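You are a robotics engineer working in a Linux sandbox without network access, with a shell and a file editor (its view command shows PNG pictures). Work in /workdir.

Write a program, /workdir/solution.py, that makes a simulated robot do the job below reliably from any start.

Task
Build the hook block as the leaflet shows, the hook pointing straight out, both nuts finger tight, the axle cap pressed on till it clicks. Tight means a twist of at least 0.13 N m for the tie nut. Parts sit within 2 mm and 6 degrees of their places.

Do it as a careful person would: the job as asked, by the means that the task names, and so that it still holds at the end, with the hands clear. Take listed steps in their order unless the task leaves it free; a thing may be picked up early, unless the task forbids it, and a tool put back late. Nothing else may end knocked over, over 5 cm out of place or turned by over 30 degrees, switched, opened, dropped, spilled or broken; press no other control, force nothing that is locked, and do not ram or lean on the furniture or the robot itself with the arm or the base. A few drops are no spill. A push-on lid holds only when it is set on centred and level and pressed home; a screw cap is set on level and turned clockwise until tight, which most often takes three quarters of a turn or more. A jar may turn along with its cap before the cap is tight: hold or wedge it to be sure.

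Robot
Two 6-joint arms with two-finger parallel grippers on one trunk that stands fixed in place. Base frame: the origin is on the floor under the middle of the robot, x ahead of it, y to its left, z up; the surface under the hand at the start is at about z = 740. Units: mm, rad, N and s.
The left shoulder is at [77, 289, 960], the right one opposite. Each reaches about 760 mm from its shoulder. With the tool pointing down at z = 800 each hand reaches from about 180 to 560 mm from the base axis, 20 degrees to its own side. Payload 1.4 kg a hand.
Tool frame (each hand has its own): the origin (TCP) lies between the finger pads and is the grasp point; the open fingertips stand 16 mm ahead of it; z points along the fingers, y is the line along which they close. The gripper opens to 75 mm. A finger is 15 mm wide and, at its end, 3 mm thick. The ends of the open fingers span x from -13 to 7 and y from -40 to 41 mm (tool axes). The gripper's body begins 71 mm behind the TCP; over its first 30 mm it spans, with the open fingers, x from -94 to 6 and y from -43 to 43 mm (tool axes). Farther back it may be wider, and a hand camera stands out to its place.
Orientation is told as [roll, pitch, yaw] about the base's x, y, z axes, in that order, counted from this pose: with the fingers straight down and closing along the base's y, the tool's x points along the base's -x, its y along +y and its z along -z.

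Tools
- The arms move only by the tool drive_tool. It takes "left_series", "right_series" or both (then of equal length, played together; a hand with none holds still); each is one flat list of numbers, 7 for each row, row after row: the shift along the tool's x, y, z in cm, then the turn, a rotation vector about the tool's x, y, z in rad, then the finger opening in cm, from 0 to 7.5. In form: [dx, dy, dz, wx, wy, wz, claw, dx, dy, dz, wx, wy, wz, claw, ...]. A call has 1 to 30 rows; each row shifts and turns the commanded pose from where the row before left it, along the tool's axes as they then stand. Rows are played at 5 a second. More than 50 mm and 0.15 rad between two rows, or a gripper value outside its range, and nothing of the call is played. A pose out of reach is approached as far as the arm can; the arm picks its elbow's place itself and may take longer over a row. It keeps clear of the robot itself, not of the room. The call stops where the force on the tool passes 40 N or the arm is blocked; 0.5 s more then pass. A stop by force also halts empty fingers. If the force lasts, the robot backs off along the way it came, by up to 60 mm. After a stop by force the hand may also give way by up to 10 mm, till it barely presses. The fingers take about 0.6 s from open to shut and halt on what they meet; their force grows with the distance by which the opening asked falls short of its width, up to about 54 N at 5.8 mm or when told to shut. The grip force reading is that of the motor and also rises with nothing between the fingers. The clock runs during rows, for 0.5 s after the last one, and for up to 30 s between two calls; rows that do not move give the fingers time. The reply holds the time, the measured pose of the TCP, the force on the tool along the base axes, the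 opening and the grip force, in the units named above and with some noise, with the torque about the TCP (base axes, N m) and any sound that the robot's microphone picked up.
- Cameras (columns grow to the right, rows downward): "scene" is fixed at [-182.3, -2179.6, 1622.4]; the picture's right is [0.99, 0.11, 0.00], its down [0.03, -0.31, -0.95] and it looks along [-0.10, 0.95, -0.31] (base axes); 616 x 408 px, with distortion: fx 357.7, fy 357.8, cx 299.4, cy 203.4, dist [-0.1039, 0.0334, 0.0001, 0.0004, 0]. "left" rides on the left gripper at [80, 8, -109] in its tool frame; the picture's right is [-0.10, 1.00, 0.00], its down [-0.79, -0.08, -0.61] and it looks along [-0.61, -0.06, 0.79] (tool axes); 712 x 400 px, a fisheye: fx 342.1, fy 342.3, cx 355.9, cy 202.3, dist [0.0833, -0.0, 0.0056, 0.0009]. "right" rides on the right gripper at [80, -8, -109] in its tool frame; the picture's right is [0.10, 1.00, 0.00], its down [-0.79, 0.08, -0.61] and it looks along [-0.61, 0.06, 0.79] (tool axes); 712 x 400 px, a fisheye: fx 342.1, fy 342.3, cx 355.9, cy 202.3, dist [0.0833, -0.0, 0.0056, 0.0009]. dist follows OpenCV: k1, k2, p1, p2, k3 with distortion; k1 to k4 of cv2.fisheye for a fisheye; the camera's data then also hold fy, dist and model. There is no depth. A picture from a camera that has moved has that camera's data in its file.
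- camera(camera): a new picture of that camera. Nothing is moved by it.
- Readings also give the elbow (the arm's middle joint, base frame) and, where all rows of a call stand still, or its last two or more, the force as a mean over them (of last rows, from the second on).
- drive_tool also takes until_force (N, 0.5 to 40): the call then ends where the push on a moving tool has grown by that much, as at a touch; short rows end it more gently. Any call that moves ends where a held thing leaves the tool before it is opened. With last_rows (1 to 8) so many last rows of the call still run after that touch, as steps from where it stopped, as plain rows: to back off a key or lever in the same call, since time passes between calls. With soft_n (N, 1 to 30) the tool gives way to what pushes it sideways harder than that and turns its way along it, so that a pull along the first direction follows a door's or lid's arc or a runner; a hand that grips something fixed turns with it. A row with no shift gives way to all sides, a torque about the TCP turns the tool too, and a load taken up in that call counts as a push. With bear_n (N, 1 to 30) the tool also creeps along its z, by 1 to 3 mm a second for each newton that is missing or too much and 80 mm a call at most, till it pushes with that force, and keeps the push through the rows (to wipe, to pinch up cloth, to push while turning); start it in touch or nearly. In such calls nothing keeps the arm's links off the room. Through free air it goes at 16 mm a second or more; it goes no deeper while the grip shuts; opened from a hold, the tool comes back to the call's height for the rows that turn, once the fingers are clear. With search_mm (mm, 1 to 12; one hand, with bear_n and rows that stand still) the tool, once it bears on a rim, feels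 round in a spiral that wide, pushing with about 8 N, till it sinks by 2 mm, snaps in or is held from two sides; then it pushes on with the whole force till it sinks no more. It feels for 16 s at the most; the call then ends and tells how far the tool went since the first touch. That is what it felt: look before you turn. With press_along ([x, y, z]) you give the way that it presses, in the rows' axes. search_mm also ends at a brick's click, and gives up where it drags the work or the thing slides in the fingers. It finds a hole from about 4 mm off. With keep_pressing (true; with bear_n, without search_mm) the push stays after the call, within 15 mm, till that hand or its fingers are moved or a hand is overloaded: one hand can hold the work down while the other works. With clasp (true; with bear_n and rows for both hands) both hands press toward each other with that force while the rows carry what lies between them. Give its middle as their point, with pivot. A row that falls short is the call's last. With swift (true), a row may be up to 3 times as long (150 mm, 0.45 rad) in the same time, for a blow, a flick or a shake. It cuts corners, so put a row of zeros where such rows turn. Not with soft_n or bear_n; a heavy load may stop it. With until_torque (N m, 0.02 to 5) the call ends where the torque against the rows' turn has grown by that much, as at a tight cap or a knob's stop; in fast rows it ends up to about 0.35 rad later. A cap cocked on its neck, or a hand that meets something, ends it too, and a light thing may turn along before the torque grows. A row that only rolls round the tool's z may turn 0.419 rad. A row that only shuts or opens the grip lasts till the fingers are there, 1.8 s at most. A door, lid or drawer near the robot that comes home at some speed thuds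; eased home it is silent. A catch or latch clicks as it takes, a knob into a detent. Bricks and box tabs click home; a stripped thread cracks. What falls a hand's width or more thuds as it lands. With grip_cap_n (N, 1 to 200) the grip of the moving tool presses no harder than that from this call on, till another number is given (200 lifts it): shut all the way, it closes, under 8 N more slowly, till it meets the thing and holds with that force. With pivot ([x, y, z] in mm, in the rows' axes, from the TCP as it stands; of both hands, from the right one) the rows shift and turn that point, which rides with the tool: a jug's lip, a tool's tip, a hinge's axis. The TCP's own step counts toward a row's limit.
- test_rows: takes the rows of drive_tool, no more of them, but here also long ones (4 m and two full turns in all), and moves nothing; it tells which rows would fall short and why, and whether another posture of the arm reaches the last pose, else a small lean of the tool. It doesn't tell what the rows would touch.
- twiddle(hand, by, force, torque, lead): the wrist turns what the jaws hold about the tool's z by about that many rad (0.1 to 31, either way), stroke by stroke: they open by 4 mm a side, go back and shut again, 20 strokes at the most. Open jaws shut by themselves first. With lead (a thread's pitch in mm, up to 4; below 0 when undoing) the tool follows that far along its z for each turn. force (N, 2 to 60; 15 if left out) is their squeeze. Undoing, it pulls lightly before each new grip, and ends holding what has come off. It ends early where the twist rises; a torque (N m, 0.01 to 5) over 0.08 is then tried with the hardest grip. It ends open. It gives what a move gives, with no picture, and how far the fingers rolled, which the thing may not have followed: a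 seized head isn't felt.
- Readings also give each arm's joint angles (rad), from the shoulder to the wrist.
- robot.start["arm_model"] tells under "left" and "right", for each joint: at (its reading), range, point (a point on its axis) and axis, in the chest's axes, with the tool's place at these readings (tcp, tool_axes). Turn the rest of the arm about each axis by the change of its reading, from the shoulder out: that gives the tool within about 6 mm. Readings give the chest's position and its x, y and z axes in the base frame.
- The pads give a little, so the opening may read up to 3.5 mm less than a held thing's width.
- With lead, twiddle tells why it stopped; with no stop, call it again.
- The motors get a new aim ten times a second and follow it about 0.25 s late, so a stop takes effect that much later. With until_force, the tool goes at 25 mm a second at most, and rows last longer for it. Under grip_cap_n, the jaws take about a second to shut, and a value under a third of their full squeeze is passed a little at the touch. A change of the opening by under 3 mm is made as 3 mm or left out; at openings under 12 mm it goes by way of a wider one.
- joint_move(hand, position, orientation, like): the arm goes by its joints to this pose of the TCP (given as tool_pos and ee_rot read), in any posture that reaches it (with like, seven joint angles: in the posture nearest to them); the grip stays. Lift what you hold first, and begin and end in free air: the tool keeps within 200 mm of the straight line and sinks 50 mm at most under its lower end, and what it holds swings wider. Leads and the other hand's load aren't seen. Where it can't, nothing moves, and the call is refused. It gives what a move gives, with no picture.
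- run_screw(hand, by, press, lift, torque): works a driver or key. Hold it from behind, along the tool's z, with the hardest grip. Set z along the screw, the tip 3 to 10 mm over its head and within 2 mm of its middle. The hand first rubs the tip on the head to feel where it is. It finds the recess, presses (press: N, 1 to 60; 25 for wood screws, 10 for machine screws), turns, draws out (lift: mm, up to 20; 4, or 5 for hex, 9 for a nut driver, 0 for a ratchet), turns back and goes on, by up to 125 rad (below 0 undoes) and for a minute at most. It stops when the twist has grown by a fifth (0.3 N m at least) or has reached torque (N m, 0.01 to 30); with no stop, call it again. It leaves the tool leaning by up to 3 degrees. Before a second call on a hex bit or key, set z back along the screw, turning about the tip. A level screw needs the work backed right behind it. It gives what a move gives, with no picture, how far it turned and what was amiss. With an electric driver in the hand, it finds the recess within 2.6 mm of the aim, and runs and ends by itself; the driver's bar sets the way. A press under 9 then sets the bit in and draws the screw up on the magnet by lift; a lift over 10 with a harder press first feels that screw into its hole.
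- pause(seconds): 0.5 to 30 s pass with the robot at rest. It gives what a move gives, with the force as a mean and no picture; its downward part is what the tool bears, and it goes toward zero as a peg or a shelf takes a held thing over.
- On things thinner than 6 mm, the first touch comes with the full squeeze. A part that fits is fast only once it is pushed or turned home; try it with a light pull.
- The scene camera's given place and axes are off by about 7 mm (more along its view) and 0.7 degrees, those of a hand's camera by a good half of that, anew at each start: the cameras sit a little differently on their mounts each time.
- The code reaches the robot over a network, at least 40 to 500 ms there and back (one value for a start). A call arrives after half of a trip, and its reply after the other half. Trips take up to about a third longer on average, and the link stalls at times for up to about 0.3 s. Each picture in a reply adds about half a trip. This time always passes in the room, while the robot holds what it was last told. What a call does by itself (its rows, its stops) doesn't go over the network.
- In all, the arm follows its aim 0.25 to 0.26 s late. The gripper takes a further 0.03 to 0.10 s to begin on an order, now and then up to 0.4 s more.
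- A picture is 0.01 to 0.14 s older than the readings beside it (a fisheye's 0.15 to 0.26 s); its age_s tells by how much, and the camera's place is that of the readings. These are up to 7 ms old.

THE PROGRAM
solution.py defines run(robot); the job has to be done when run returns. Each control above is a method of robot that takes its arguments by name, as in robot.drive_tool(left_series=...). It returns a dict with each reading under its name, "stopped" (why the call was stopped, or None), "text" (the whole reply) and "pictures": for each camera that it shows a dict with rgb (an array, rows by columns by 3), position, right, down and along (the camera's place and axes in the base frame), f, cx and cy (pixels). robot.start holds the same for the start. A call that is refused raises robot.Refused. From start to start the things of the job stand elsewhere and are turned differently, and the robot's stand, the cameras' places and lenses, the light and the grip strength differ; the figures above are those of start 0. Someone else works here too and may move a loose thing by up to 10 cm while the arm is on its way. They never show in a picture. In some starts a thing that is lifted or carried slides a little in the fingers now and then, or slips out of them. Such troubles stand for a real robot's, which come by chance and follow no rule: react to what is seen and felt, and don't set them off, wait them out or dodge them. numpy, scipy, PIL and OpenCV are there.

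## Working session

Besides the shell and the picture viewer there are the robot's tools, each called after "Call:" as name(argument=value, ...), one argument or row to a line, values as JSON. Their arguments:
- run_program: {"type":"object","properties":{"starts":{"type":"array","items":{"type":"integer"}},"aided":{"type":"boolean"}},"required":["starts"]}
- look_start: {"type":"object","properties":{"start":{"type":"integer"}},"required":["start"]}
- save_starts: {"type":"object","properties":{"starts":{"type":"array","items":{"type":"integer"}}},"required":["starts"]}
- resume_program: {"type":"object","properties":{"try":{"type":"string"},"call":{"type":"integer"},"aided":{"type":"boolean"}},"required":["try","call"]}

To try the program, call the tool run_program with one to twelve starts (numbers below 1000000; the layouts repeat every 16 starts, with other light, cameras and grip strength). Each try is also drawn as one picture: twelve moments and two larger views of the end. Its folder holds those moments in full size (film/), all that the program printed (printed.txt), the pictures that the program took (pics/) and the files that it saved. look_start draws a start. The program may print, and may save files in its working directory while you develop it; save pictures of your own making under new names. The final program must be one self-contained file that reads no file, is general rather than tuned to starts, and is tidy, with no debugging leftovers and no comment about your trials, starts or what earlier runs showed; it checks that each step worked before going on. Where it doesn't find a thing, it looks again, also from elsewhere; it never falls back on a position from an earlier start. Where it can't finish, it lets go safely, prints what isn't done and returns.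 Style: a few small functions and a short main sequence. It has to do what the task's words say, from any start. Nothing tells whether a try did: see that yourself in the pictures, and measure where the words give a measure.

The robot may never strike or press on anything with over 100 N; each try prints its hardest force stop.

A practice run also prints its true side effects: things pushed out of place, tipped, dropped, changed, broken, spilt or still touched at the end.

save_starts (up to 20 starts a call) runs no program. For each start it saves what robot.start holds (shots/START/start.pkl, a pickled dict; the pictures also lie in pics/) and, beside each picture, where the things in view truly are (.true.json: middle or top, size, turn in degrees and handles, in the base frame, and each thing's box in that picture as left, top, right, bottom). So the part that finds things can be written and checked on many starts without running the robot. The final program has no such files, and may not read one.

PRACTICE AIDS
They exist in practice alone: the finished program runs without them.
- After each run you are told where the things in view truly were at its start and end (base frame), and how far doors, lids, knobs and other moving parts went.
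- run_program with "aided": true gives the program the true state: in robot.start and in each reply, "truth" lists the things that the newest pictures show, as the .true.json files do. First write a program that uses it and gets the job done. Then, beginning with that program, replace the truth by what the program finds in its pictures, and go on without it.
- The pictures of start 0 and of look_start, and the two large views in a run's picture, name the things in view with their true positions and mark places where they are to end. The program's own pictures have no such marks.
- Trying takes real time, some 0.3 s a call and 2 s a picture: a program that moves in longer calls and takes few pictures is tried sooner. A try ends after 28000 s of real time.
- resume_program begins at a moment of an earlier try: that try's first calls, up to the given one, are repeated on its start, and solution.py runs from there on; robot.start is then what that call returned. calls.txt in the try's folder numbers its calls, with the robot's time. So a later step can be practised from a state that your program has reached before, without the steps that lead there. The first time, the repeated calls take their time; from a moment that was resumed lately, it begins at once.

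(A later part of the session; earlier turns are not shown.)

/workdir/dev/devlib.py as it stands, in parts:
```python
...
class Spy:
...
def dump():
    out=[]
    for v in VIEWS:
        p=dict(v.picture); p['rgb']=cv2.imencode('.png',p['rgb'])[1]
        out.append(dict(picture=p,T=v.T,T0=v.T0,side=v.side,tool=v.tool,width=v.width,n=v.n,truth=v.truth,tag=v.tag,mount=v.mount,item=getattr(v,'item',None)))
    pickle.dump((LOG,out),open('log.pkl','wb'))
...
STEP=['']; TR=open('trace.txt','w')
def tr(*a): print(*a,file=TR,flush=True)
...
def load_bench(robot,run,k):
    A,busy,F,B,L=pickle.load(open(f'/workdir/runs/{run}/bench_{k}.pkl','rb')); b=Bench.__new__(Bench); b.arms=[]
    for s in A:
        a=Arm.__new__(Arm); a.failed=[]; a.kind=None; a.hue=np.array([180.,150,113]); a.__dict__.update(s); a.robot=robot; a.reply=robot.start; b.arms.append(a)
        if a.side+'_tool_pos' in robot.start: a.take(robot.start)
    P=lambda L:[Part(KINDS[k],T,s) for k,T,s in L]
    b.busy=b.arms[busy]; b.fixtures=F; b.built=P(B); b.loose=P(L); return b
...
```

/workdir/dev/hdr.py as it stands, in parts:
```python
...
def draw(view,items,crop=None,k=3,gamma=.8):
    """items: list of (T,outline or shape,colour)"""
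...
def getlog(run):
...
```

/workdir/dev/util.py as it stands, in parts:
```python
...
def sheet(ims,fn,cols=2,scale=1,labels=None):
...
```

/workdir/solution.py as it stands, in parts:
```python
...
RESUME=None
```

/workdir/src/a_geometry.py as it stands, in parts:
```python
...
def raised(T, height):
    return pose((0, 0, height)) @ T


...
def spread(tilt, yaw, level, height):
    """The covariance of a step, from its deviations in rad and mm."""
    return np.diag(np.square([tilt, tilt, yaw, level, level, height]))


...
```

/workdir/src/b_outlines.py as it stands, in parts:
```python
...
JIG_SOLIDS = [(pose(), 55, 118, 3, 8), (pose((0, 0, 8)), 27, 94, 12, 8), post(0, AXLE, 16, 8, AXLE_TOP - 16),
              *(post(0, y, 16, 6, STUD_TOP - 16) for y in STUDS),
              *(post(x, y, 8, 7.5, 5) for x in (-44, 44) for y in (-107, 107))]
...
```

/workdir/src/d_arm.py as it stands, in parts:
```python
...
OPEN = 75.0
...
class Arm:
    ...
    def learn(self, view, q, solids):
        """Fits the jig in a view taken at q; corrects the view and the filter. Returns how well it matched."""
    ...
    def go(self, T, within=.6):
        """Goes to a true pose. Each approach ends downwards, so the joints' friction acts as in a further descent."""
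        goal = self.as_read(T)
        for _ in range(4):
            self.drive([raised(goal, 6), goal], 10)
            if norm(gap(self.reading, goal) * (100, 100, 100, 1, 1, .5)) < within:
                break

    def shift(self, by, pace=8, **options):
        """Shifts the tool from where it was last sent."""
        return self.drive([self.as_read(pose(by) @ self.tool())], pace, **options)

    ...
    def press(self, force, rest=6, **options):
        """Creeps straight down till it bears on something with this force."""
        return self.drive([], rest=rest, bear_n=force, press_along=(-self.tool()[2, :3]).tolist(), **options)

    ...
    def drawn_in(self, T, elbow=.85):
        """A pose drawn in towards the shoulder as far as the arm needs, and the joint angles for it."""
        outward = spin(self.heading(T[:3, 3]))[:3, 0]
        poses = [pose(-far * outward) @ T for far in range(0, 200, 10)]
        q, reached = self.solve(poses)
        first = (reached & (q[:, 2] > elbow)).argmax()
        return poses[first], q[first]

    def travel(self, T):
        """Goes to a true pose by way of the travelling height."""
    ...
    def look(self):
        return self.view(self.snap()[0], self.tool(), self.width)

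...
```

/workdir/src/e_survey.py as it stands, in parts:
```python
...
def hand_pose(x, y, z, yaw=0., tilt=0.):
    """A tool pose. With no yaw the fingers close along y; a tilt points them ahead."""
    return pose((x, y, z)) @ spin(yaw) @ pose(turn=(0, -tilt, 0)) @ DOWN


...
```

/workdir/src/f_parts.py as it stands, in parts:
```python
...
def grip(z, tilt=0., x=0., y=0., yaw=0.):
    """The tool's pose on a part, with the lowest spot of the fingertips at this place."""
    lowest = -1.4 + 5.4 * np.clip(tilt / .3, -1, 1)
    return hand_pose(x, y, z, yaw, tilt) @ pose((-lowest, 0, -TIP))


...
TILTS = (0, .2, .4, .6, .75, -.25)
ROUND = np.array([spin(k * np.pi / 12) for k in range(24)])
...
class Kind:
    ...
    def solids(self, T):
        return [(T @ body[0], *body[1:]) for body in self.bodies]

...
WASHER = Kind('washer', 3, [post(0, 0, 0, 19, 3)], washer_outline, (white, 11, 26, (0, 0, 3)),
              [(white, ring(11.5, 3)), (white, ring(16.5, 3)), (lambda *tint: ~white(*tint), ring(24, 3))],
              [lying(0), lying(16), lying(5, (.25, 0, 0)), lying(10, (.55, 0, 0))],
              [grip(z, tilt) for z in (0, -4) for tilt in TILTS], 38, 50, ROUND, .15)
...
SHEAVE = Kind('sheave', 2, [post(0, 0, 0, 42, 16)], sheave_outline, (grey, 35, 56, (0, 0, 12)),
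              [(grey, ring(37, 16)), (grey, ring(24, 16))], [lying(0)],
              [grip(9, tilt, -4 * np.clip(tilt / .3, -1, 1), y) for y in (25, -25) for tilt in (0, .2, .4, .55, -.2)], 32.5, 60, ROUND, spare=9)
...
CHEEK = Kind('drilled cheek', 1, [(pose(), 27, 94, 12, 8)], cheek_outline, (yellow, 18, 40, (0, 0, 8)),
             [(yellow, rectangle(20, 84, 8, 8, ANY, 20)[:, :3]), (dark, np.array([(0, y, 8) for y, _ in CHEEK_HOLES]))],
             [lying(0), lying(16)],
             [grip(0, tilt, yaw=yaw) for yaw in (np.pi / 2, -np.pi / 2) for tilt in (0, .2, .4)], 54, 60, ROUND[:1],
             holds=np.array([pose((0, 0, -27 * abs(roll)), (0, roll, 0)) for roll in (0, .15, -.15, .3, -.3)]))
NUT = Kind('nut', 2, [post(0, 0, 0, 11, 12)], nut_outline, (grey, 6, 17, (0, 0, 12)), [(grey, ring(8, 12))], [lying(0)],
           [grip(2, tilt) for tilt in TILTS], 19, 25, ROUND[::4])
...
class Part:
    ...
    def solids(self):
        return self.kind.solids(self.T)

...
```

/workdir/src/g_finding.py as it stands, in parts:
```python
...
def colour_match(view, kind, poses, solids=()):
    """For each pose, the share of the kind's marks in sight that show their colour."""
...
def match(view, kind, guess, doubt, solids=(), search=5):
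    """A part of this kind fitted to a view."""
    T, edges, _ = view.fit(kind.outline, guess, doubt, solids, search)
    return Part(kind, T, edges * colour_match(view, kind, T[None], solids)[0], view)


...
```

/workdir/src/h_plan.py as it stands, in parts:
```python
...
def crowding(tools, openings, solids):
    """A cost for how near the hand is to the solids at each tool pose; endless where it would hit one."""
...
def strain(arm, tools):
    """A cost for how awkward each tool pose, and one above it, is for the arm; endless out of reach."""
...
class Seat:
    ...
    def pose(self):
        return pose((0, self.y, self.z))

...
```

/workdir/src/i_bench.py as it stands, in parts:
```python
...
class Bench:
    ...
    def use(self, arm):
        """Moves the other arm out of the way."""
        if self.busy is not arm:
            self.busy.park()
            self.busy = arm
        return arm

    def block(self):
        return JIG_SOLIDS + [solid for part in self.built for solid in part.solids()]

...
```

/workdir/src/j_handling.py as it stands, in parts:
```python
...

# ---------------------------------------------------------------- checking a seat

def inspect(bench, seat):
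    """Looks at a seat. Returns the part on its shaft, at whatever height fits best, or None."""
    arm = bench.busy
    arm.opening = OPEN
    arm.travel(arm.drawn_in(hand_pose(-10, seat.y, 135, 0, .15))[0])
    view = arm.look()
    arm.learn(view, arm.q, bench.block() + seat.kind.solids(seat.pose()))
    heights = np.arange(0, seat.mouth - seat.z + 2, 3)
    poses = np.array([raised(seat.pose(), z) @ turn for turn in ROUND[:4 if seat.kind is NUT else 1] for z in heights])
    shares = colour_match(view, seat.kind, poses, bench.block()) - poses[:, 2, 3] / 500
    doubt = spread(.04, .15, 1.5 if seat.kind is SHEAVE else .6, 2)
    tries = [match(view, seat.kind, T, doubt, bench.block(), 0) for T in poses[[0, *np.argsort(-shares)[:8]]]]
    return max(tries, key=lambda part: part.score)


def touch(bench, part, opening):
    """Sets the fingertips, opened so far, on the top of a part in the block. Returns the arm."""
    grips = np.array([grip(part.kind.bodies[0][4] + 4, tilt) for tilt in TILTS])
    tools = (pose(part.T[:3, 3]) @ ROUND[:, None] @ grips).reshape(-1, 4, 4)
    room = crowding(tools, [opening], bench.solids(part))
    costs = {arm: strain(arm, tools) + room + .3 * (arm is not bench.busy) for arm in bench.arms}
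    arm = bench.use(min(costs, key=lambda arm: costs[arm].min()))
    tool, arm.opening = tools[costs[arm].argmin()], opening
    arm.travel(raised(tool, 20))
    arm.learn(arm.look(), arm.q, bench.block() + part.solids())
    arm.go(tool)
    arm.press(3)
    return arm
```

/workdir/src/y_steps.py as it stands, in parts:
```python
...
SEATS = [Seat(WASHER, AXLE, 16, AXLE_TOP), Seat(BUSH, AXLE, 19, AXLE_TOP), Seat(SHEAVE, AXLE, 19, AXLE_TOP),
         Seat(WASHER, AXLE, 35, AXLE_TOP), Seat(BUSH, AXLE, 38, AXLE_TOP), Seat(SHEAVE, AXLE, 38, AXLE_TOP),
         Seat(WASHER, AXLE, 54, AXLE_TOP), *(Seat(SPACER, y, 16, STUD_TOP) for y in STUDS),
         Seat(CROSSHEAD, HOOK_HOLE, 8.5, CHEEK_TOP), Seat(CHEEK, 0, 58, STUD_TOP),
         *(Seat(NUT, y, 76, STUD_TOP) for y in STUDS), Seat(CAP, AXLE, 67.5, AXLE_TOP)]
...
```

```bash
cd /workdir && cat src/k_fastening.py src/y_steps.py dev/devlib.py dev/x7.py dev/mk.sh dev/show.py dev/hdr.py dev/calls.py dev/data.py dev/t_plan.py dev/t_det.py dev/t_watch.py; free -m; df -h /workdir; du -sh runs
```

```text
# ---------------------------------------------------------------- nuts and cap

PITCH = 1.75
TWIST = .25


def plan_stroke(bench, nut):
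    """The arm, the tool's first pose on the nut and the angle of the easiest clockwise stroke."""
    options = []
    for arm in bench.arms:
        costs = rate(arm, NUT, nut.T @ ROUND[::2], bench.solids(nut)) + 2 * (arm is not bench.busy)
        for steps in 2, 4:
            worst = np.max([np.roll(costs, k, 0) for k in range(steps + 1)], axis=0)[::2]
            flat, grip = np.unravel_index(worst.argmin(), worst.shape)
            options.append((worst.min() - steps / 2, arm, NUT.alike[flat] @ NUT.grips[grip], steps * np.pi / 6))
    cost, *stroke = min(options, key=lambda option: option[0])
    if not np.isfinite(cost):
        raise Trouble('a nut is out of reach')
    return stroke


def twist(arm, nut, angle):
    """Turns the gripped nut clockwise till it resists. Returns by how much it turned."""
    axis, first = nut.T[:3, 3], arm.tool()
    way = arm.as_read(np.array([pose(axis - (0, 0, PITCH * turn / (2 * np.pi))) @ spin(-turn) @ pose(-axis) @ first
                                for turn in np.linspace(0, angle, 9)]))
    arm.drive(pose((arm.reading - way[0])[:3, 3]) @ way[1:], 28, until_torque=TWIST)
    turned = -rotvec(arm.tool() @ inv(first))[2]
    nut.T = raised(nut.T, -PITCH * turned / (2 * np.pi)) @ spin(-turned)
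    return turned


def tighten(bench, nut, seat_height):
    """Runs a nut down its stud, stroke by stroke, till it sits on the cheek and twice withstands the twist."""
    for _ in range(60):
        arm, reach, angle = plan_stroke(bench, nut)
        bench.use(arm).opening = 36
        if norm(gap(arm.tool(), nut.T @ reach)[3:]) > 20:
            arm.travel(raised(nut.T @ reach, 20))
        arm.drive([arm.as_read(raised(nut.T @ reach, 6))])
        arm.go(nut.T @ reach, 1)
        view = arm.look()
        arm.learn(view, arm.q, bench.block())
        T, edges, _ = view.fit(NUT.outline, nut.T, spread(.02, .15, .7, 1), search=4)
        if edges < .25:
            raise Trouble('a nut is no longer on its stud')
        nut.T = nudged(nut.T, gap(nut.T, T) * (0, 0, 1, 0, 0, 1))
        if norm(gap(arm.tool(), nut.T @ reach) * (20, 20, 20, 1, 1, 1)) > 1.5:
            arm.go(nut.T @ reach, 1)
        arm.jaws(0, 32)
        if nut.T[2, 3] > seat_height + 8.5:
            arm.press(3)
        tight = (twist(arm, nut, angle) < angle - .2 and nut.T[2, 3] < seat_height + 1.5
                 and twist(arm, nut, .5) < .2 and arm.reply['stopped'])
        arm.jaws(36)
        if tight:
            return arm.shift((0, 0, 50), 12)
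    raise Trouble('a nut did not get tight')


def snap_on(bench, cap):
    """Presses on the cap with shut fingers, ever harder, till it clicks."""
    arm = touch(bench, cap, 0)
    for force in 8, 14, 20, 26, 32:
        arm.press(force, 10)
        if arm.heard('snap', 'click'):
            return arm.shift((0, 0, 50), 12)
    raise Trouble('the axle cap did not click')


# ---------------------------------------------------------------- the job

SEATS = [Seat(WASHER, AXLE, 16, AXLE_TOP), Seat(BUSH, AXLE, 19, AXLE_TOP), Seat(SHEAVE, AXLE, 19, AXLE_TOP),
         Seat(WASHER, AXLE, 35, AXLE_TOP), Seat(BUSH, AXLE, 38, AXLE_TOP), Seat(SHEAVE, AXLE, 38, AXLE_TOP),
         Seat(WASHER, AXLE, 54, AXLE_TOP), *(Seat(SPACER, y, 16, STUD_TOP) for y in STUDS),
         Seat(CROSSHEAD, HOOK_HOLE, 8.5, CHEEK_TOP), Seat(CHEEK, 0, 58, STUD_TOP),
         *(Seat(NUT, y, 76, STUD_TOP) for y in STUDS), Seat(CAP, AXLE, 67.5, AXLE_TOP)]


def fill(bench, seat):
    """Fetches a part for a seat and puts it there. Returns it as it is then seen."""
    for _ in range(8):
        bench.search(seat.kind)
        move = plan(bench, seat)
        try:
            take(bench, move)
            if not move.seats:
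                set_down(bench, move.arm, move.goal)
                continue
            insert(bench, move.arm, seat)
            part = inspect(bench, seat)
            return part
        except Trouble:
            recover(bench, seat)
    raise Trouble(f'the {seat.kind.name} could not be put in its place')


def build(bench, seat):
    part = fill(bench, seat)
    part.T = seat.pose() @ spin(rotvec(part.T)[2])
    bench.built.append(part)
    if seat.kind is NUT:
        tighten(bench, part, 66)
    if seat.kind is CAP:
        snap_on(bench, part)


# ---- dev only
import sys, pickle, os, time, traceback, base64
np.set_printoptions(linewidth=200,suppress=True,precision=2)
DEG=np.array([57.3,57.3,57.3,1,1,1])
LOG=[]
class Spy:
    def __init__(s,robot): s.r=robot; s.start=robot.start; s.Refused=robot.Refused; s.n=0; s.truth=robot.start.get('truth'); s.npic=0
    def __getattr__(s,name):
        f=getattr(s.r,name)
        def call(**kw):
            rep=f(**kw); s.n+=1
            if 'truth' in rep: s.truth=rep['truth']
            if name=='camera': s.npic+=1
            if rep.get('heard') or 'left the tool' in str(rep.get('stopped')): tr('EVENT #%d'%s.n,rep.get('heard'),str(rep.get('stopped'))[:70])
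            LOG.append(('call',s.n,name,kw,{k:v for k,v in rep.items() if k!='pictures'}))
            return rep
        return call
_view=Arm.view
def _v(self,picture,tool,width):
    v=_view(self,picture,tool,width); v.picture=picture; v.side=self.side; v.tool=tool; v.width=width; v.n=self.robot.n; v.truth=self.robot.truth; v.mount=self.mount; v.T0=v.T.copy(); v.tag=sys._getframe(2).f_code.co_name+' '+STEP[0]
    VIEWS.append(v); return v
VIEWS=[]; Arm.view=_v
def dump():
    out=[]
    for v in VIEWS:
        p=dict(v.picture); p['rgb']=cv2.imencode('.png',p['rgb'])[1]
        out.append(dict(picture=p,T=v.T,T0=v.T0,side=v.side,tool=v.tool,width=v.width,n=v.n,truth=v.truth,tag=v.tag,mount=v.mount,item=getattr(v,'item',None)))
    pickle.dump((LOG,out),open('log.pkl','wb'))
def arm_state(a): return {k:v for k,v in a.__dict__.items() if k not in('robot','reply','kind')}
def true_of(robot,name,J):
    return [np.array(t['centre'])-J for t in robot.truth if t['name']==name]
def st(a,tag):
    r=a.reply; h=a.side
    print(tag,'tip',carry(a.tool(),(0,0,16)),'F',r[h+'_ft_force'],'M',r[h+'_wrist_torque'],'w',a.width,'g',r[h+'_finger_force'],(r['stopped'] or '')[28:90],r['time'],'#',a.robot.n)
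def restore(robot,fn):
    arms=[]
    for s in pickle.load(open(fn,'rb')):
        a=Arm.__new__(Arm); a.__dict__.update(s); a.robot=robot; a.reply=robot.start
        if a.side+'_tool_pos' in robot.start: a.take(robot.start)
        arms.append(a)
    return arms

STEP=['']; TR=open('trace.txt','w')
def tr(*a): print(*a,file=TR,flush=True)
def st(a,tag):
    r=a.reply; h=a.side
    tr(' ',tag,'#%d'%a.robot.n,'tip',carry(a.tool(),(0,0,16)).round(1),'load',a.load()[:3,3].round(1),'F',r[h+'_ft_force'],'w',a.width,(r['stopped'] or '')[28:90],r.get('heard',''))
def save(b,k):
    P=lambda L:[(KINDS.index(p.kind),p.T,p.score) for p in L]
    pickle.dump(([arm_state(a) for a in b.arms],b.arms.index(b.busy),b.fixtures,P(b.built),P(b.loose)),open(f'bench_{k}.pkl','wb')); tr('CHECKPOINT',k,'call',b.busy.robot.n)
def load_bench(robot,run,k):
    A,busy,F,B,L=pickle.load(open(f'/workdir/runs/{run}/bench_{k}.pkl','rb')); b=Bench.__new__(Bench); b.arms=[]
    for s in A:
        a=Arm.__new__(Arm); a.failed=[]; a.kind=None; a.hue=np.array([180.,150,113]); a.__dict__.update(s); a.robot=robot; a.reply=robot.start; b.arms.append(a)
        if a.side+'_tool_pos' in robot.start: a.take(robot.start)
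    P=lambda L:[Part(KINDS[k],T,s) for k,T,s in L]
    b.busy=b.arms[busy]; b.fixtures=F; b.built=P(B); b.loose=P(L); return b
def wrap(owner,name,after):
    f=owner[name] if isinstance(owner,dict) else getattr(owner,name)
    def g(*a,**k):
        r=f(*a,**k); after(r,*a,**k); return r
    if isinstance(owner,dict): owner[name]=g
    else: setattr(owner,name,g)
G=globals(); JIG=[None]
def truths(robot,kind):
    for t in robot.truth or []:
        if t['name']=='studded cheek': JIG[0]=np.array([*t['centre'][:2],740.])
    if JIG[0] is None or not robot.truth: return []
    key=kind.name.split()[-1]
    return [(np.array(t['centre'])-JIG[0],t['tilt'],t['yaw']) for t in robot.truth if (t['name'].split()[-1]==key or t['name'].split()[0]==key=='crosshead') and t['name']!='studded cheek']
def nearest_truth(robot,kind,T):
    c=carry(T,(-1.8,-40,28) if kind is CROSSHEAD else (0,0,kind.bodies[0][4]/2)); L=truths(robot,kind)
    if not L: return ''
    p,tilt,yaw=min(L,key=lambda t:norm(t[0]-c)); return 'true-est %s tilt %d/%.0f'%((p-c).round(1),tilt,np.degrees(np.arccos(T[2,2].clip(-1,1))))
for name in('shift','press','jaws','stir'): wrap(Arm,name,lambda r,a,*x,name=name,**k:st(a,name+str(np.round(x[0],1))))
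wrap(Arm,'learn',lambda r,a,v,*x:STEP[0] and setattr(a,'last','jig %.2f %s'%(r,gap(v.T0,v.T)[3:].round(1))))
wrap(G,'plan',lambda m,b,s:tr(' plan',m.arm.side,'%.1f'%m.cost,'at',m.part.T[:3,3].round(),'tilts %.2f %.2f'%(np.arccos(-(m.part.T@m.reach)[2,2].clip(-1,1)),np.arccos(-(m.goal@m.grip)[2,2].clip(-1,1))),'goal',m.goal[:3,3].round(),'seats' if m.seats else 'RELAY'))
wrap(G,'locate',lambda r,b,a,p,s:(setattr(VIEWS[-1],'item',(KINDS.index(p.kind),p.T)),tr('  locate #%d'%a.robot.n,p.T[:3,3].round(1),nearest_truth(a.robot,p.kind,p.T))))
wrap(G,'watch',lambda T,a,v:(setattr(v,'item',(KINDS.index(a.kind),T)),tr('  watch #%d'%a.robot.n,a.__dict__.pop('last',''),'at',T[:3,3].round(1),'lean',(T[:2,2]*57.3).round(1),'held',a.held[:3,3].round(1),'SLID' if a.held is a.taken else (a.held-a.taken)[:3,3].round(1),nearest_truth(a.robot,a.kind,T))))
wrap(G,'inspect',lambda p,b,s:(setattr(VIEWS[-1],'item',(KINDS.index(p.kind),p.T)),tr('  inspect #%d %.2f'%(b.busy.robot.n,p.score),(p.T[:3,3]-s.pose()[:3,3]).round(1),nearest_truth(b.busy.robot,p.kind,s.pose()))) if p else tr('  inspect NONE'))
wrap(G,'twist',lambda r,a,n,ang:(setattr(VIEWS[-1],'item',(6,n.T@spin(r))),tr('  twist #%d %.2f/%.2f z %.1f'%(a.robot.n,r,ang,n.T[2,3]),a.side,'tilt %.2f'%np.arccos(-a.tool()[2,2].clip(-1,1)),'q6 %.2f'%a.q[5],a.reply[a.side+'_ft_force'],a.width,'STOP' if a.reply['stopped'] else '',nearest_truth(a.robot,NUT,n.T))))
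wrap(Bench,'notice',lambda r,b,V,kinds=KINDS:STEP[0] and tr('  notice',len(V),[(p.kind.name,*p.T[:3,3].round().tolist(),round(float(p.score),2)) for p in b.loose if p.kind.name==STEP[0]]))
def _ti(self,*a): Exception.__init__(self,*a); tr('TROUBLE',*a)
Trouble.__init__=_ti
def run(robot):
    robot=Spy(robot)
    try:
        if RESUME: b=load_bench(robot,*RESUME); robot.n=int(open(f'/workdir/runs/{RESUME[0]}/trace.txt').read().split(f'CHECKPOINT {RESUME[1]} call ')[1].split()[0])
        else: b=Bench(robot); b.survey(); tr('LOOSE',[(p.kind.name,*p.T[:3,3].round().tolist(),round(float(p.score),2)) for p in b.loose])
        save(b,len(b.built))
        for k,seat in list(enumerate(SEATS))[len(b.built):]:
            STEP[0]=seat.kind.name; tr('STEP',k,seat.kind.name)
            build(b,seat); save(b,k+1)
        b.busy.park(); print('DONE')
    except Exception: traceback.print_exc(); tr(traceback.format_exc()[-300:])
    tr('cpu',time.process_time()); dump()
#!/bin/sh
# mk.sh dev/xN.py [run step]
cd /workdir; cat src/[a-y]_*.py dev/devlib.py $1 > solution.py
if [ -n "$2" ]; then echo "RESUME=('$2',$3)" >> solution.py; grep "CHECKPOINT $3 " runs/$2/trace.txt; else echo "RESUME=None" >> solution.py; fi
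python3 -m py_compile solution.py
# show.py 'run,run' 'tag filter expr' [slice] [crop] [k]
exec(open('/workdir/dev/hdr.py').read())
W=[]
for r in sys.argv[1].split(','):
    LOG,V=getlog(r); W+=[(r,v) for v in V if eval(sys.argv[2],dict(t=v.tag,n=v.n,v=v))]
if len(sys.argv)>3: W=eval('W['+sys.argv[3]+']')
c=int(sys.argv[4]) if len(sys.argv)>4 else 66; ims=[]
for r,v in W:
    it=getattr(v,'item',None)
    ims.append(draw(v,[(it[1],KINDS[it[0]].outline,(255,0,255)),(np.eye(4),jig_outline,(0,255,255))],crop=c,k=396/2/c) if it else draw(v,[],crop=(156,0,556,400),k=.99))
sheet(ims,'tmp/a.png',4,labels=[f'{r[-2:]} {v.n} {v.tag}' for r,v in W])
import sys,pickle,glob,time; sys.path.insert(0,'/workdir/dev')
for f in sorted(glob.glob('/workdir/src/[a-y]_*.py')): exec(compile(open(f).read(),f,'exec'))
from util import load,pics,sheet,camR
from base import ori
np.set_printoptions(linewidth=200,suppress=True,precision=2)
DEG=np.array([57.3,57.3,57.3,1,1,1])
def draw(view,items,crop=None,k=3,gamma=.8):
    """items: list of (T,outline or shape,colour)"""
    im=(255*(view.rgb.clip(0,255)/255)**gamma).astype('u1'); pts=[]
    for T,o,col in items:
        if callable(o): o=o(carry(inv(T),view.T[:3,3]))
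        pts.append((view.project(carry(T,o[:,:3])),col))
    if crop is None: x0,y0,x1,y1=0,0,712,400
    elif np.isscalar(crop):
        m=(pts[0][0].min(0)+pts[0][0].max(0))/2; x0=int(np.clip(m[0]-crop,0,712-2*crop));y0=int(np.clip(m[1]-crop,0,400-2*crop));x1=x0+2*crop;y1=y0+2*crop
    else: x0,y0,x1,y1=crop
    im=cv2.resize(im[y0:y1,x0:x1],None,fx=k,fy=k,interpolation=cv2.INTER_CUBIC)
    for uv,col in pts:
        for u,v in uv:
            if abs(u)<2000 and abs(v)<2000: cv2.circle(im,(int(((u-x0+.5)*k-.5)*16),int(((v-y0+.5)*k-.5)*16)),14,col,-1,cv2.LINE_AA,4)
    return im
def getlog(run):
    LOG,VS=pickle.load(open(f'/workdir/runs/{run}/log.pkl','rb')); out=[]
    hue_of={s:np.median([wood_colour(dict(rgb=cv2.imdecode(d['picture']['rgb'],1))) for d in [d for d in VS if d['side']==s][:9]] or [np.ones(3)],axis=0) for s in('left','right')}
    for d in VS:
        p=dict(d['picture']); p['rgb']=cv2.imdecode(p['rgb'],1)
        class A: mount=d['mount']; hue=hue_of[d['side']]
        v=Arm.view(A,p,d['T']@inv(d['mount']),d['width']); v.__dict__.update({k:d[k] for k in d if k not in('picture','T')}); v.picture=p; out.append(v)
    return LOG,out
import pickle,sys,numpy as np
LOG,V=pickle.load(open(f'/workdir/runs/{sys.argv[1]}/log.pkl','rb')); a,b=int(sys.argv[2]),int(sys.argv[3])
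for _,n,name,kw,r in LOG:
    if a<=n<=b and name!='camera':
        h='left' if 'left_series' in kw or kw.get('hand')=='left' else 'right'
        s=np.reshape(kw.get(h+'_series',[0]*7),(-1,7))
        print(n,name,h[0],len(s),(s[:,:3].sum(0)*10).round(1),{k:v for k,v in kw.items() if 'series' not in k and k!='press_along'},r[h+'_tool_pos'],r[h+'_joint angles'],r[h+'_ft_force'],r[h+'_gripper_width'],r['stopped'] or '',{k:v for k,v in r.items() if ' ' in k and k.split('_')[-1] not in('joint angles','mean force') and 'chest' not in k and 'allow' not in k} or '')
        if len(sys.argv)>4: print(r['text'][-int(sys.argv[4]):])
def rundir(s): return f'012_start{s}' if s<9 else f'013_start{s}'
SHORT={'sheave washer':'washer','sheave bush':'bush','rope sheave':'sheave','spacer tube':'spacer','tie nut':'nut','axle cap':'cap','crosshead with hook':'crosshead','drilled cheek':'cheek'}
def dataset(s):
    LOG,V=getlog(rundir(s)); T={}
    for c in LOG:
        for t in c[4].get('truth',[]): T[t['name'],tuple(t['centre'])]=t
    J=np.array([t['centre'] for t in T.values() if t['name']=='studded cheek'][0]); J[2]=740
    return V,[dict(t,name=SHORT.get(t['name'],t['name']),at=np.array(t['centre'])-J) for t in T.values()],J
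def ortho(v,z,box=(-330,330,-560,560),res=1.):
    x,y=np.meshgrid(np.arange(box[0],box[1],res),np.arange(box[2],box[3],res),indexing='ij')
    px=v.project(np.stack([x,y,z+0*x],-1)); return v.sample(v.rgb,px),v.sample(v.free,px),px
def replay(s,side,cal=None):
    LOG,V=getlog(rundir(s)); start=pickle.load(open(f'/workdir/shots/{s%16}/start.pkl','rb'))
    class R: pass
    r=R(); r.start=start; a=Arm(r,side); st=[x for x in pickle.load(open(f'/workdir/runs/{rundir(s)}/arms.pkl','rb')) if x['side']==side][0]
    for k in ('zero','axes','points','flange'): setattr(a,k,st[k])
    reps=[]; 
    for c in LOG:
        if c[2]=='camera':
            if c[3]['camera']==side: reps.append(last)
        else: last=c[4]
    pics=[v.picture for v in V if v.side==side]; it=iter(zip(reps,pics))
    def travel(*x,**k):
        rep,a.pic=next(it); a.take(rep)
    a.travel=travel; a.snap=lambda:(a.pic,a.q,a.reading); a.reps=reps; a.pics=pics
    return a
exec(open('/workdir/dev/hdr.py').read()); exec(open('dev/data.py').read())
import os
NAME={k:k.name.split()[-1] for k in KINDS}
from multiprocessing import Pool
def one(s):
    b=Bench.__new__(Bench); b.arms=[]
    for st in pickle.load(open(f'/workdir/runs/{rundir(s)}/arms.pkl','rb')):
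        a=Arm.__new__(Arm); a.__dict__.update(st); a.range=a.range+(.1,-.1); b.arms.append(a)
    b.busy=b.arms[1]; b.built=[]; b.loose=[]; fn=f'tmp/bench{s}.pkl'
    if not os.path.exists(fn):
        V,T,J=dataset(s); b.fixtures=find_leaflet(V); b.notice(V); b.fixtures+=find_rests(V,b.solids())
        pickle.dump((b.fixtures,[(KINDS.index(p.kind),p.T,p.score) for p in b.loose]),open(fn,'wb'))
    b.fixtures,L=pickle.load(open(fn,'rb')); b.loose=[Part(KINDS[k],T,sc) for k,T,sc in L]; out='%d J%s '%(s,inv(b.arms[0].base)[:2,3].round()); t0=time.process_time()
    tl=lambda T:np.arccos(-T[2,2])
    for seat in SEATS:
        out+=NAME[seat.kind][:2]+':'
        if not any(p.kind is seat.kind for p in b.loose): out+='none '; continue
        for i in range(3):
            m=plan(b,seat); b.busy=m.arm
            out+='%s%.0f(%.0f,%.0f%s)'%(m.arm.side[0].upper(),m.cost,10*tl(m.part.T@m.reach),10*tl(m.goal@m.grip),',%d'%(m.goal[2,3]-seat.z) if m.seats and m.goal[2,3]>seat.z else '')
            b.loose.remove(m.part)
            if m.seats or not np.isfinite(m.cost): break
            b.loose.append(Part(seat.kind,m.goal,1))
        b.built.append(Part(seat.kind,seat.pose())); out+=' '
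    return out+'cpu %.0f'%(time.process_time()-t0)
cv2.setNumThreads(1)
for o in Pool(2).imap(one,eval(sys.argv[1])): print(o,flush=True)
exec(open('/workdir/dev/hdr.py').read()); exec(open('dev/data.py').read())
NAME={k:k.name.split()[-1] for k in KINDS}
from multiprocessing import Pool
def one(s):
    V,T,J=dataset(s); t0=time.process_time(); out=[]
    L=find_leaflet(V); P=find_parts(V,JIG_SOLIDS+L); R=find_rests(V,JIG_SOLIDS+L+[x for p in P for x in p.solids()])
    for k in KINDS:
        S=[p for p in P if p.kind is k]; tr=[t for t in T if t['name']==NAME[k]]
        cen=lambda p:carry(p.T,(-1.8,-40,28) if k is CROSSHEAD else (0,0,k.bodies[0][4]/2)); o=NAME[k][:2]+':'
        for t in tr:
            near=[p for p in S if norm((cen(p)-t['at'])[:2])<14]
            if not near: o+=' MISS'+str(t['at']); continue
            p=near[0]; S.remove(p); e=cen(p)-t['at']; tilt=np.degrees(np.arccos(p.T[2,2]))
            o+=' %d'%(100*p.score)+(' e%s'%e.round() if norm(e)>4 else '')+(' t%d/%d'%(tilt,t['tilt']) if abs(tilt-t['tilt'])>5 else '')
        o+=''.join(' F%d@%d,%d'%(100*p.score,*p.T[:2,3]) for p in S); out.append(o)
    t=([t for t in T if t['name']=='leaflet']+[dict(yaw=-90,at=np.zeros(3))])[0]; yaw=np.radians(t['yaw']+90); f=t['at']-spin(yaw)[:3,0]*96.5
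    out.append('\n     leaf '+(str((inv(pose(f*(1,1,0))@spin(yaw))@L[0][0]@pose((-60,0,0)))[:2,3].round())+' %.0fdeg w%d'%(np.degrees(np.arctan2(-L[0][0][0,1],L[0][0][1,1])-yaw),L[0][2]) if L else 'MISS'))
    out.append('rests '+' '.join('(%d,%d %dx%d)'%(*r[0][:2,3],2*r[2],2*r[1]) for r in R)+' true '+' '.join('(%d,%d %d)'%(*t['at'][:2],t['size'][0]) for t in T if 'rest' in t['name'] and 'cheek' not in t['name']))
    return '%d '%s+' '.join(out)+' cpu %.0f'%(time.process_time()-t0)
cv2.setNumThreads(1)
for o in Pool(2).imap(one,eval(sys.argv[1])): print(o,flush=True)
exec(open('/workdir/dev/hdr.py').read())
from multiprocessing import Pool
def one(run):
    LOG,V=getlog(run); out=[]; ims=[]; J=None; A=None
    for v in V:
        for t in v.truth or []:
            if t['name']=='studded cheek': J=np.array([*t['centre'][:2],740.])
        if v.tag.startswith('locate'): A=None
        if v.item is None or v.tag.split()[0] not in('insert','align','set_down'): continue
        k=KINDS[v.item[0]]; tool=v.T@inv(v.mount)
        if not eval(sys.argv[2]): continue
        if A is None:
            class A: mount=v.mount; holds=lambda:True; kind=k
            A.held=A.taken=inv(tool)@v.item[1]
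        t=time.process_time(); T=watch(A,v)
        c=carry(T,(-1.8,-40,28) if k is CROSSHEAD else (0,0,k.bodies[0][4]/2))
        tr=[t for t in v.truth if norm(t['centre']-J-c)<9 and k.name.split()[-1] in t['name']]
        if tr:
            e=tr[0]['centre']-J-c; out.append((run,v.n,k.name,e,e@unit(c-v.T[:3,3]),min(tr[0]['tilt'],180-tr[0]['tilt']),np.degrees(np.arccos(T[2,2])),time.process_time()-t))
            if abs(out[-1][5]-out[-1][6])>3 or out[-1][5]>6: ims.append((f'{run} {v.n}',draw(v,[(T,k.outline,(255,0,255))],crop=80,k=2.4)))
    return out,ims
cv2.setNumThreads(1)
R=Pool(2).map(one,sys.argv[1].split(',')); O=[o for r in R for o in r[0]]; I=[i for r in R for i in r[1]][:12]
for run in sorted({o[0] for o in O}):
    print(run,' '.join('%s%d:%.1f,%d/%d'%(o[2][0],o[1],o[4],o[5],round(o[6])) for o in O if o[0]==run))
for k in {o[2] for o in O}:
    S=[o for o in O if o[2]==k]; print(k,len(S),'depth %.2f +- %.2f'%(np.mean([o[4] for o in S]),np.std([o[4] for o in S])),'lateral rms %.2f'%np.sqrt(np.mean([o[3][:2]@o[3][:2] for o in S])),'tilt err %.1f'%np.std([o[5]-o[6] for o in S]),'cpu %.2f'%np.mean([o[7] for o in S]))
if I: sheet([i for _,i in I],'tmp/a.png',4,labels=[l for l,_ in I])
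               total        used        free      shared  buff/cache   available
Mem:            3984         348        3462          13         395        3636
Swap:              0           0           0
Filesystem      Size  Used Avail Use% Mounted on
/dev/vda        252G  3.5G   78G   5% /
1.7G	runs
```

View /workdir/start0/pics/000_right.png

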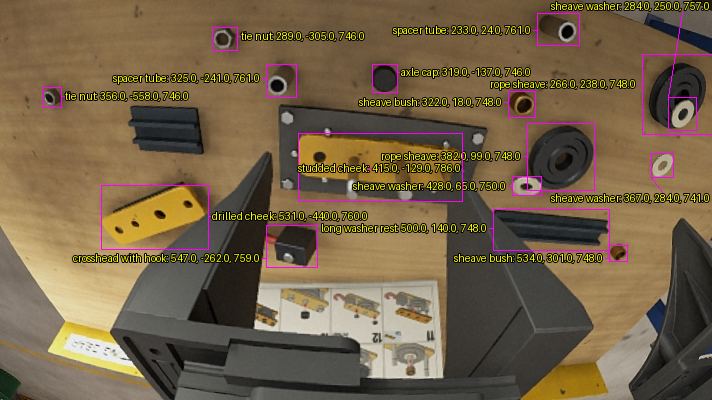

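```bash
cd /workdir && grep -h "inspect" runs/025_start{0,9}/trace.txt; python3 dev/show.py 025_start0,025_start9 't.startswith("inspect sheave")' : 130
```

```text
  inspect #83 0.77 [ 0.   0.1 -0.3] true-est [ 0.   0.  -0.5] tilt 0/0
  inspect #108 0.59 [-0.2  0.  -0.1] true-est [0. 0. 0.] tilt 0/0
  inspect #145 0.22 [ 0.3 -0.7  6.3] true-est [ 0. -2. 11.] tilt 16/0
  inspect #182 0.50 [ 0.3 -0.2  9.9] true-est [ 0.   0.  12.5] tilt 12/0
  inspect #215 0.54 [ 0.3  0.  11.7] true-est [ 0.  0. 13.] tilt 3/0
  inspect #246 0.48 [-1.  -0.1 22.3] true-est [ 0. -1. -9.] tilt 11/0
  inspect #68 0.79 [-0.1 -0.2 -0.6] true-est [ 0.   0.  -0.5] tilt 0/0
  inspect #106 0.58 [-0.2  0.  -0.3] true-est [0. 0. 0.] tilt 0/0
  inspect #133 0.42 [ 0.3  0.1 10.4] true-est [0. 0. 9.] tilt 10/0
  inspect #187 0.56 [-0.2  0.   8.6] true-est [0.  0.  9.5] tilt 10/0
  inspect #221 0.42 [ 0.1 -0.   9.9] true-est [ 0.  0. 11.] tilt 3/0
  inspect #251 0.48 [-0.2 -0.4 20.6] true-est [  0.   0. -10.] tilt 8/0
  inspect #591 0.72 [ 0.   0.  18.6] true-est [  1.    0.  -10.5] tilt 3/0
  inspect #632 0.00 [0.1 0.1 0. ] 
  inspect #686 0.54 [ 0.1 -0.1  0.2] 
  inspect #724 0.72 [-0.   0.3  1.4] true-est [0.8 0.  0.5] tilt 0/0
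  inspect #766 0.24 [ 0.3 -0.1 10.5] true-est [ 1.  0. 12.] tilt 7/0Traceback (most recent call last):
  File "/workdir/dev/show.py", line 5, in <module>
    LOG,V=getlog(r); W+=[(r,v) for v in V if eval(sys.argv[2],dict(t=v.tag,n=v.n,v=v))]
          ~~~~~~^^^
  File "<string>", line 23, in getlog
FileNotFoundError: [Errno 2] No such file or directory: '/workdir/runs/025_start9/log.pkl'
```

View /workdir/tmp/a.png

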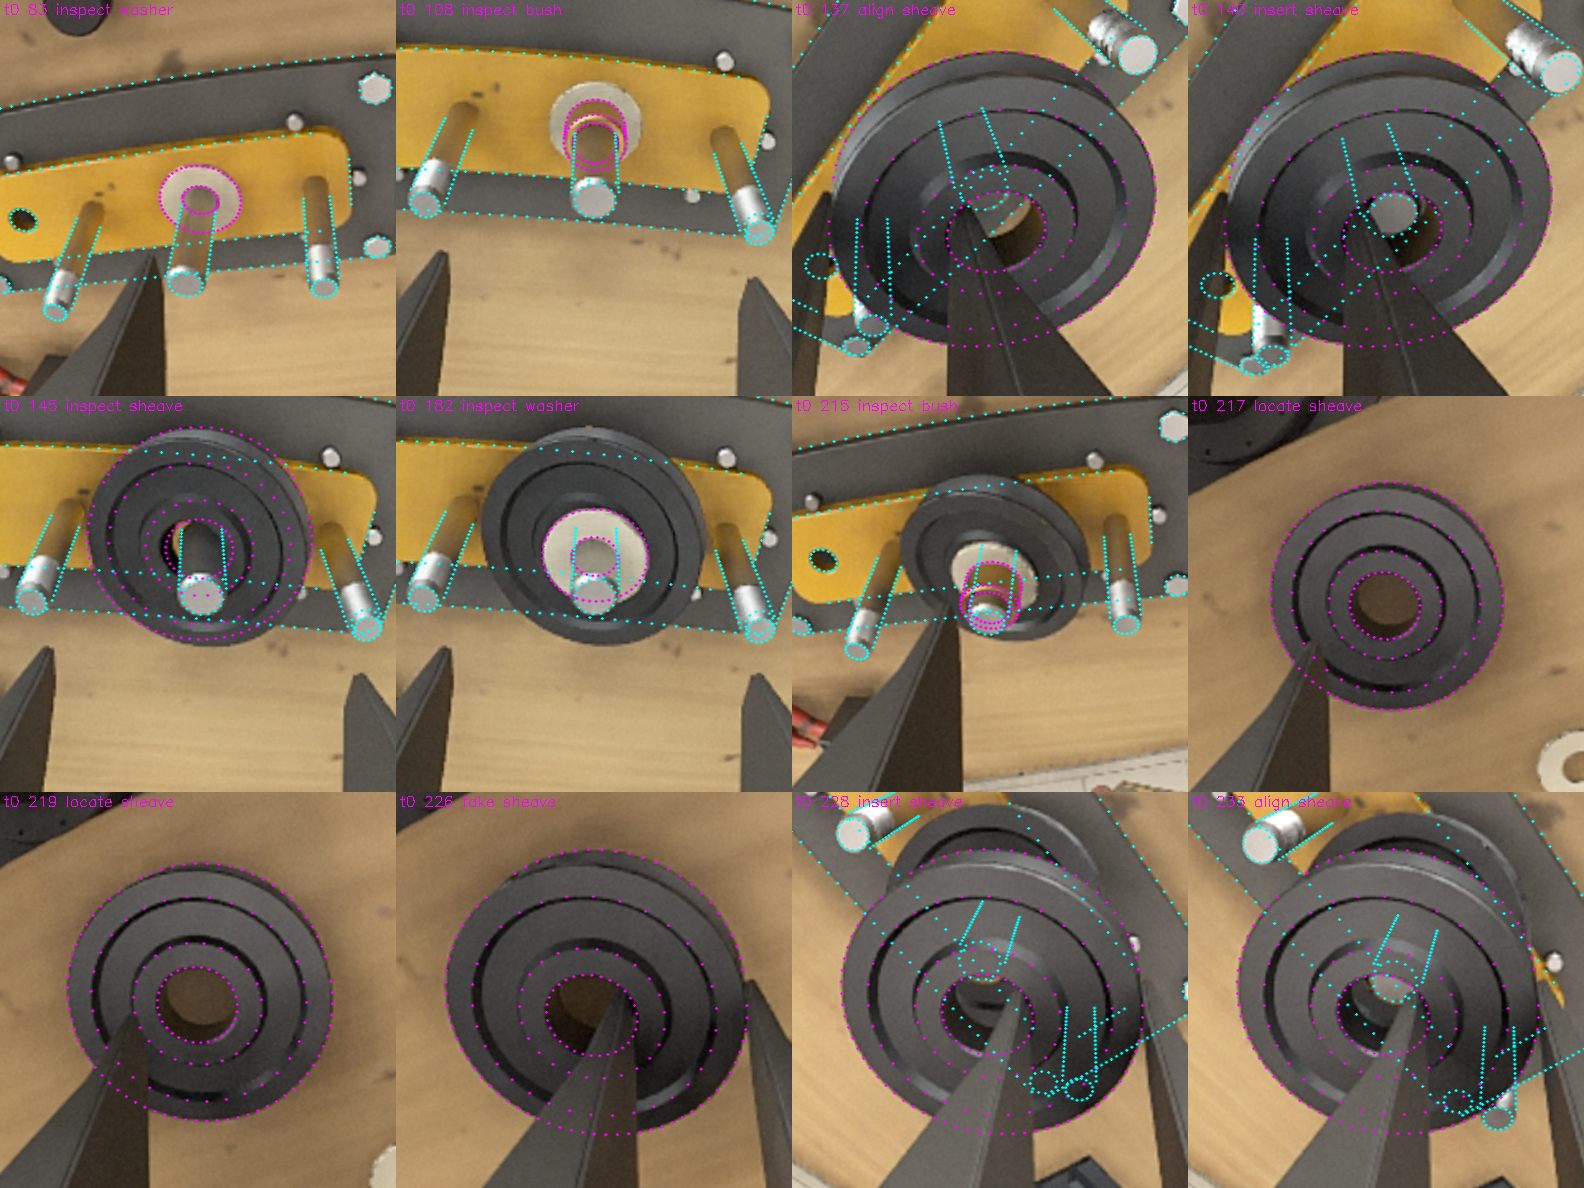

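```bash
cd /workdir && cat > dev/t_insp.py <<'E'
exec(open('/workdir/dev/hdr.py').read())
LOG,V=getlog(sys.argv[1]); ims=[]
for v in V:
    if not v.tag.startswith('inspect sheave'): continue
    seat=SEATS[2] if v.n<200 else SEATS[5]
    leans=[np.eye(4)]+[pose(turn=.22*T[:3,0]) for T in ROUND[::4]]
    t=time.process_time()
    tries=[match(v,SHEAVE,raised(seat.pose(),z)@lean,spread(.1,.1,2,4),JIG_SOLIDS,5) for z in (0,10,20) for lean in leans]
    tries.sort(key=lambda p:-p.score)
    for p in tries[:6]: print(v.n,round(p.score,2),p.T[:3,3]-seat.pose()[:3,3],p.T[:2,2]*57.3)
    print(time.process_time()-t)
    ims.append(draw(v,[(tries[0].T,SHEAVE.outline,(255,0,255))],crop=110,k=2.5))
sheet(ims,'tmp/a.png',2)
E
python3 dev/t_insp.py 025_start0
```

```text
145 0.63 [-0.43  0.59 11.2 ] [ -0.63 -15.88]
145 0.47 [0.69 0.23 8.7 ] [ -1.34 -14.63]
145 0.41 [-0.14  0.52 10.4 ] [ -3.04 -14.19]
145 0.29 [ 1.54 -0.46  4.91] [-6.03 -8.89]
145 0.29 [0.46 0.44 9.99] [-0.12 -9.9 ]
145 0.28 [-0.8  -1.4   0.81] [11.23 -7.09]
0.39177773000000027
246 0.52 [-0.41 -0.45 21.93] [0.75 5.14]
246 0.51 [-0.42 -0.37 21.93] [0.85 4.69]
246 0.31 [-0.82 -0.99 20.88] [8.09 7.11]
246 0.29 [-0.26  0.59 18.1 ] [-8.4   3.65]
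246 0.27 [-2.54 -2.48 19.11] [-10.84  -7.7 ]
246 0.25 [-0.13 -0.04 21.27] [10.79 -5.31]
0.3407304479999995
```

View /workdir/tmp/a.png

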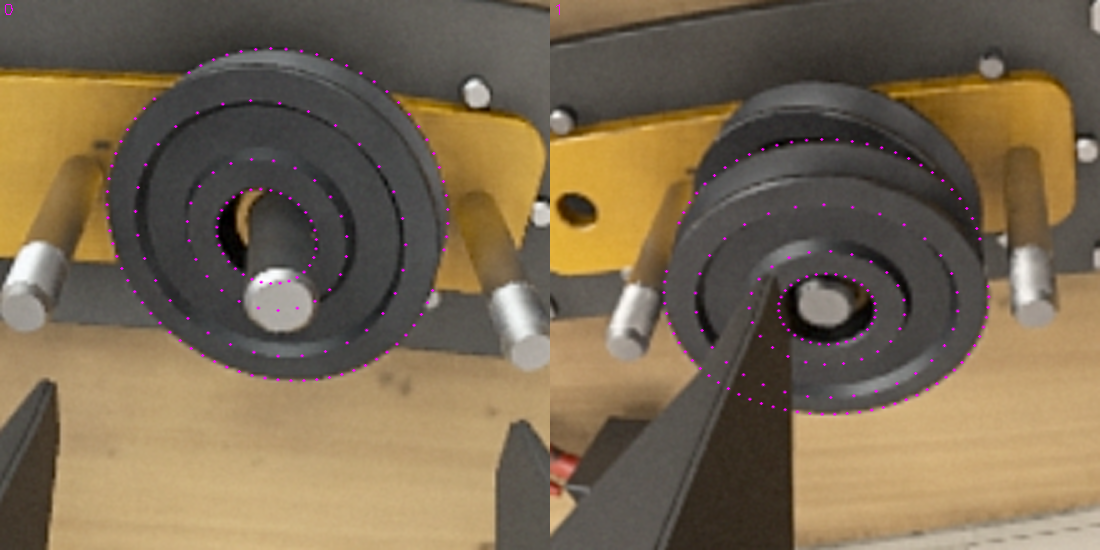

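```bash
cd /workdir && python3 - <<'E'
s=open('src/j_handling.py').read()
a=s.index('# ---------------------------------------------------------------- checking a seat')
s=s[:a]+'''# ---------------------------------------------------------------- checking a seat

LEANS = [np.eye(4)] + [pose(turn=.22 * T[:3, 0]) for T in ROUND[::4]]


def inspect(bench, seat):
    """Looks at a seat, from other sides too if need be. Returns the part there, home or not, or else None."""
    arm, kind = bench.busy, seat.kind
    arm.opening = OPEN
    turns = ROUND[:4] if kind is NUT else LEANS if kind in (WASHER, SHEAVE, CHEEK) else ROUND[:1]
    heights = np.arange(0, seat.mouth - seat.z + 2, 8 if kind is SHEAVE else 4)
    poses = np.array([raised(seat.pose(), z) @ turn for z in heights for turn in turns])
    for yaw in 0, .8, -.8:
        arm.travel(arm.drawn_in(hand_pose(0, seat.y, 140, yaw, .15) @ pose((15, 0, 0)))[0])
        view = arm.look()
        arm.learn(view, arm.q, bench.block() + kind.solids(seat.pose()))
        shares = colour_match(view, kind, poses, bench.block()) - poses[:, 2, 3] / 500
        home = [match(view, kind, T, spread(.02, .15, .6, 1), bench.block(), 0) for T in poses[:4 if kind is NUT else 1]]
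        stuck = [match(view, kind, T, spread(.1, .15, 1.5, 3), bench.block(), 3) for T in poses[np.argsort(-shares)[:24]]]
        best = max(home + stuck, key=lambda part: part.score + .06 * (part in home))
        if best.score > .4:
            return best
    return None


def touch(bench, part, opening):
    """Sets the fingertips, opened so far along its lean, on the top of a part in the block. Returns the arm."""
    lean = part.T[:3, 2] * (1, 1, 0)
    grips = np.array([grip(part.kind.bodies[0][4] + 4 + norm(lean) * opening / 2, tilt) for tilt in TILTS])
    tools = (pose(part.T[:3, 3]) @ ROUND[:, None] @ grips).reshape(-1, 4, 4)
    room = crowding(raised(tools, -14), [opening], bench.solids(part)) + 25 * norm(np.cross(tools[:, :3, 1], lean), axis=1)
    costs = {arm: strain(arm, tools) + room + .3 * (arm is not bench.busy) for arm in bench.arms}
    arm = bench.use(min(costs, key=lambda arm: costs[arm].min()))
    tool, arm.opening = tools[costs[arm].argmin()], opening
    arm.travel(raised(tool, 20))
    arm.learn(arm.look(), arm.q, bench.block() + part.solids())
    arm.go(tool)
    arm.press(3)
    return arm


def push_home(bench, part):
    arm = touch(bench, part, 50)
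    arm.press(5, 12)
    arm.shift((0, 0, 50), 12)
'''
open('src/j_handling.py','w').write(s)
E
cat > dev/x11.py <<'E'
def run(robot):
    robot=Spy(robot)
    try:
        b=load_bench(robot,*RESUME); b.built.pop(); seat=SEATS[len(b.built)]; STEP[0]='sheave'
        for k in range(3):
            p=inspect(b,seat); tr(p.T[:2,2]*57.3)
            if p.T[2,3]<seat.z+2.5: break
            push_home(b,p)
    except Exception: traceback.print_exc(); tr(traceback.format_exc()[-300:])
    tr('cpu',time.process_time(),rss()); dump()
E
sh dev/mk.sh dev/x11.py 025_start0 3
```

```text
CHECKPOINT 3 call 145
```

Call:
resume_program(
  try="025_start0",
  call=145,
  aided=true,
)

```text
start 0: the program ran to its end; ended at 379 s after 31 calls; force stops 0; side effects: none; picture: runs/026_start0/film.png
truly, at the start (base frame, mm): sheave washer middle [367.0, 284.0, 741.0], turned -46.0 degrees; sheave bush middle [322.0, 18.0, 748.0], turned -3.0 degrees; rope sheave middle [382.0, 99.0, 748.0], turned -84.0 degrees; sheave washer middle [284.0, 250.0, 757.0], turned -105.0 degrees; sheave bush middle [534.0, 301.0, 748.0], turned 163.0 degrees; rope sheave middle [266.0, 238.0, 748.0], turned 80.0 degrees; sheave washer middle [428.0, 65.0, 750.0], turned -133.0 degrees; spacer tube middle [233.0, 24.0, 761.0], turned -116.0 degrees; spacer tube middle [325.0, -241.0, 761.0], turned -165.0 degrees; crosshead with hook middle [547.0, -262.0, 759.0], turned -85.0 degrees; drilled cheek middle [531.0, -440.0, 760.0], turned -64.0 degrees; tie nut middle [289.0, -305.0, 746.0], turned 132.0 degrees; tie nut middle [356.0, -558.0, 746.0], turned -174.0 degrees; axle cap middle [319.0, -137.0, 746.0], turned -132.0 degrees; studded cheek middle [415.0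, -129.0, 786.0], turned -90.0 degrees; long washer rest middle [500.0, 140.0, 748.0], turned -90.0 degrees
truly, at the end (base frame, mm): sheave washer middle [367.0, 284.0, 741.0], turned -46.0 degrees; sheave bush middle [415.0, -105.0, 767.0], turned 24.0 degrees; rope sheave middle [415.0, -105.0, 775.0], turned -95.0 degrees; sheave washer middle [415.0, -105.0, 757.0], turned -60.0 degrees; sheave bush middle [534.0, 301.0, 748.0], turned 163.0 degrees; rope sheave middle [266.0, 238.0, 748.0], turned 80.0 degrees; sheave washer middle [432.0, 35.0, 741.0], turned -111.0 degrees; spacer tube middle [233.0, 24.0, 761.0], turned -116.0 degrees; spacer tube middle [325.0, -241.0, 761.0], turned -165.0 degrees; crosshead with hook middle [547.0, -262.0, 759.0], turned -85.0 degrees; drilled cheek middle [531.0, -440.0, 760.0], turned -64.0 degrees; tie nut middle [289.0, -305.0, 746.0], turned 132.0 degrees; tie nut middle [356.0, -558.0, 746.0], turned -174.0 degrees; axle cap middle [319.0, -137.0, 746.0], turned -132.0 degrees; studded cheek middle [415.0, -129.0, 786.0], turned -90.0 degrees; long washer rest middle [500.0, 140.0, 748.0], turned -90.0 degrees
```

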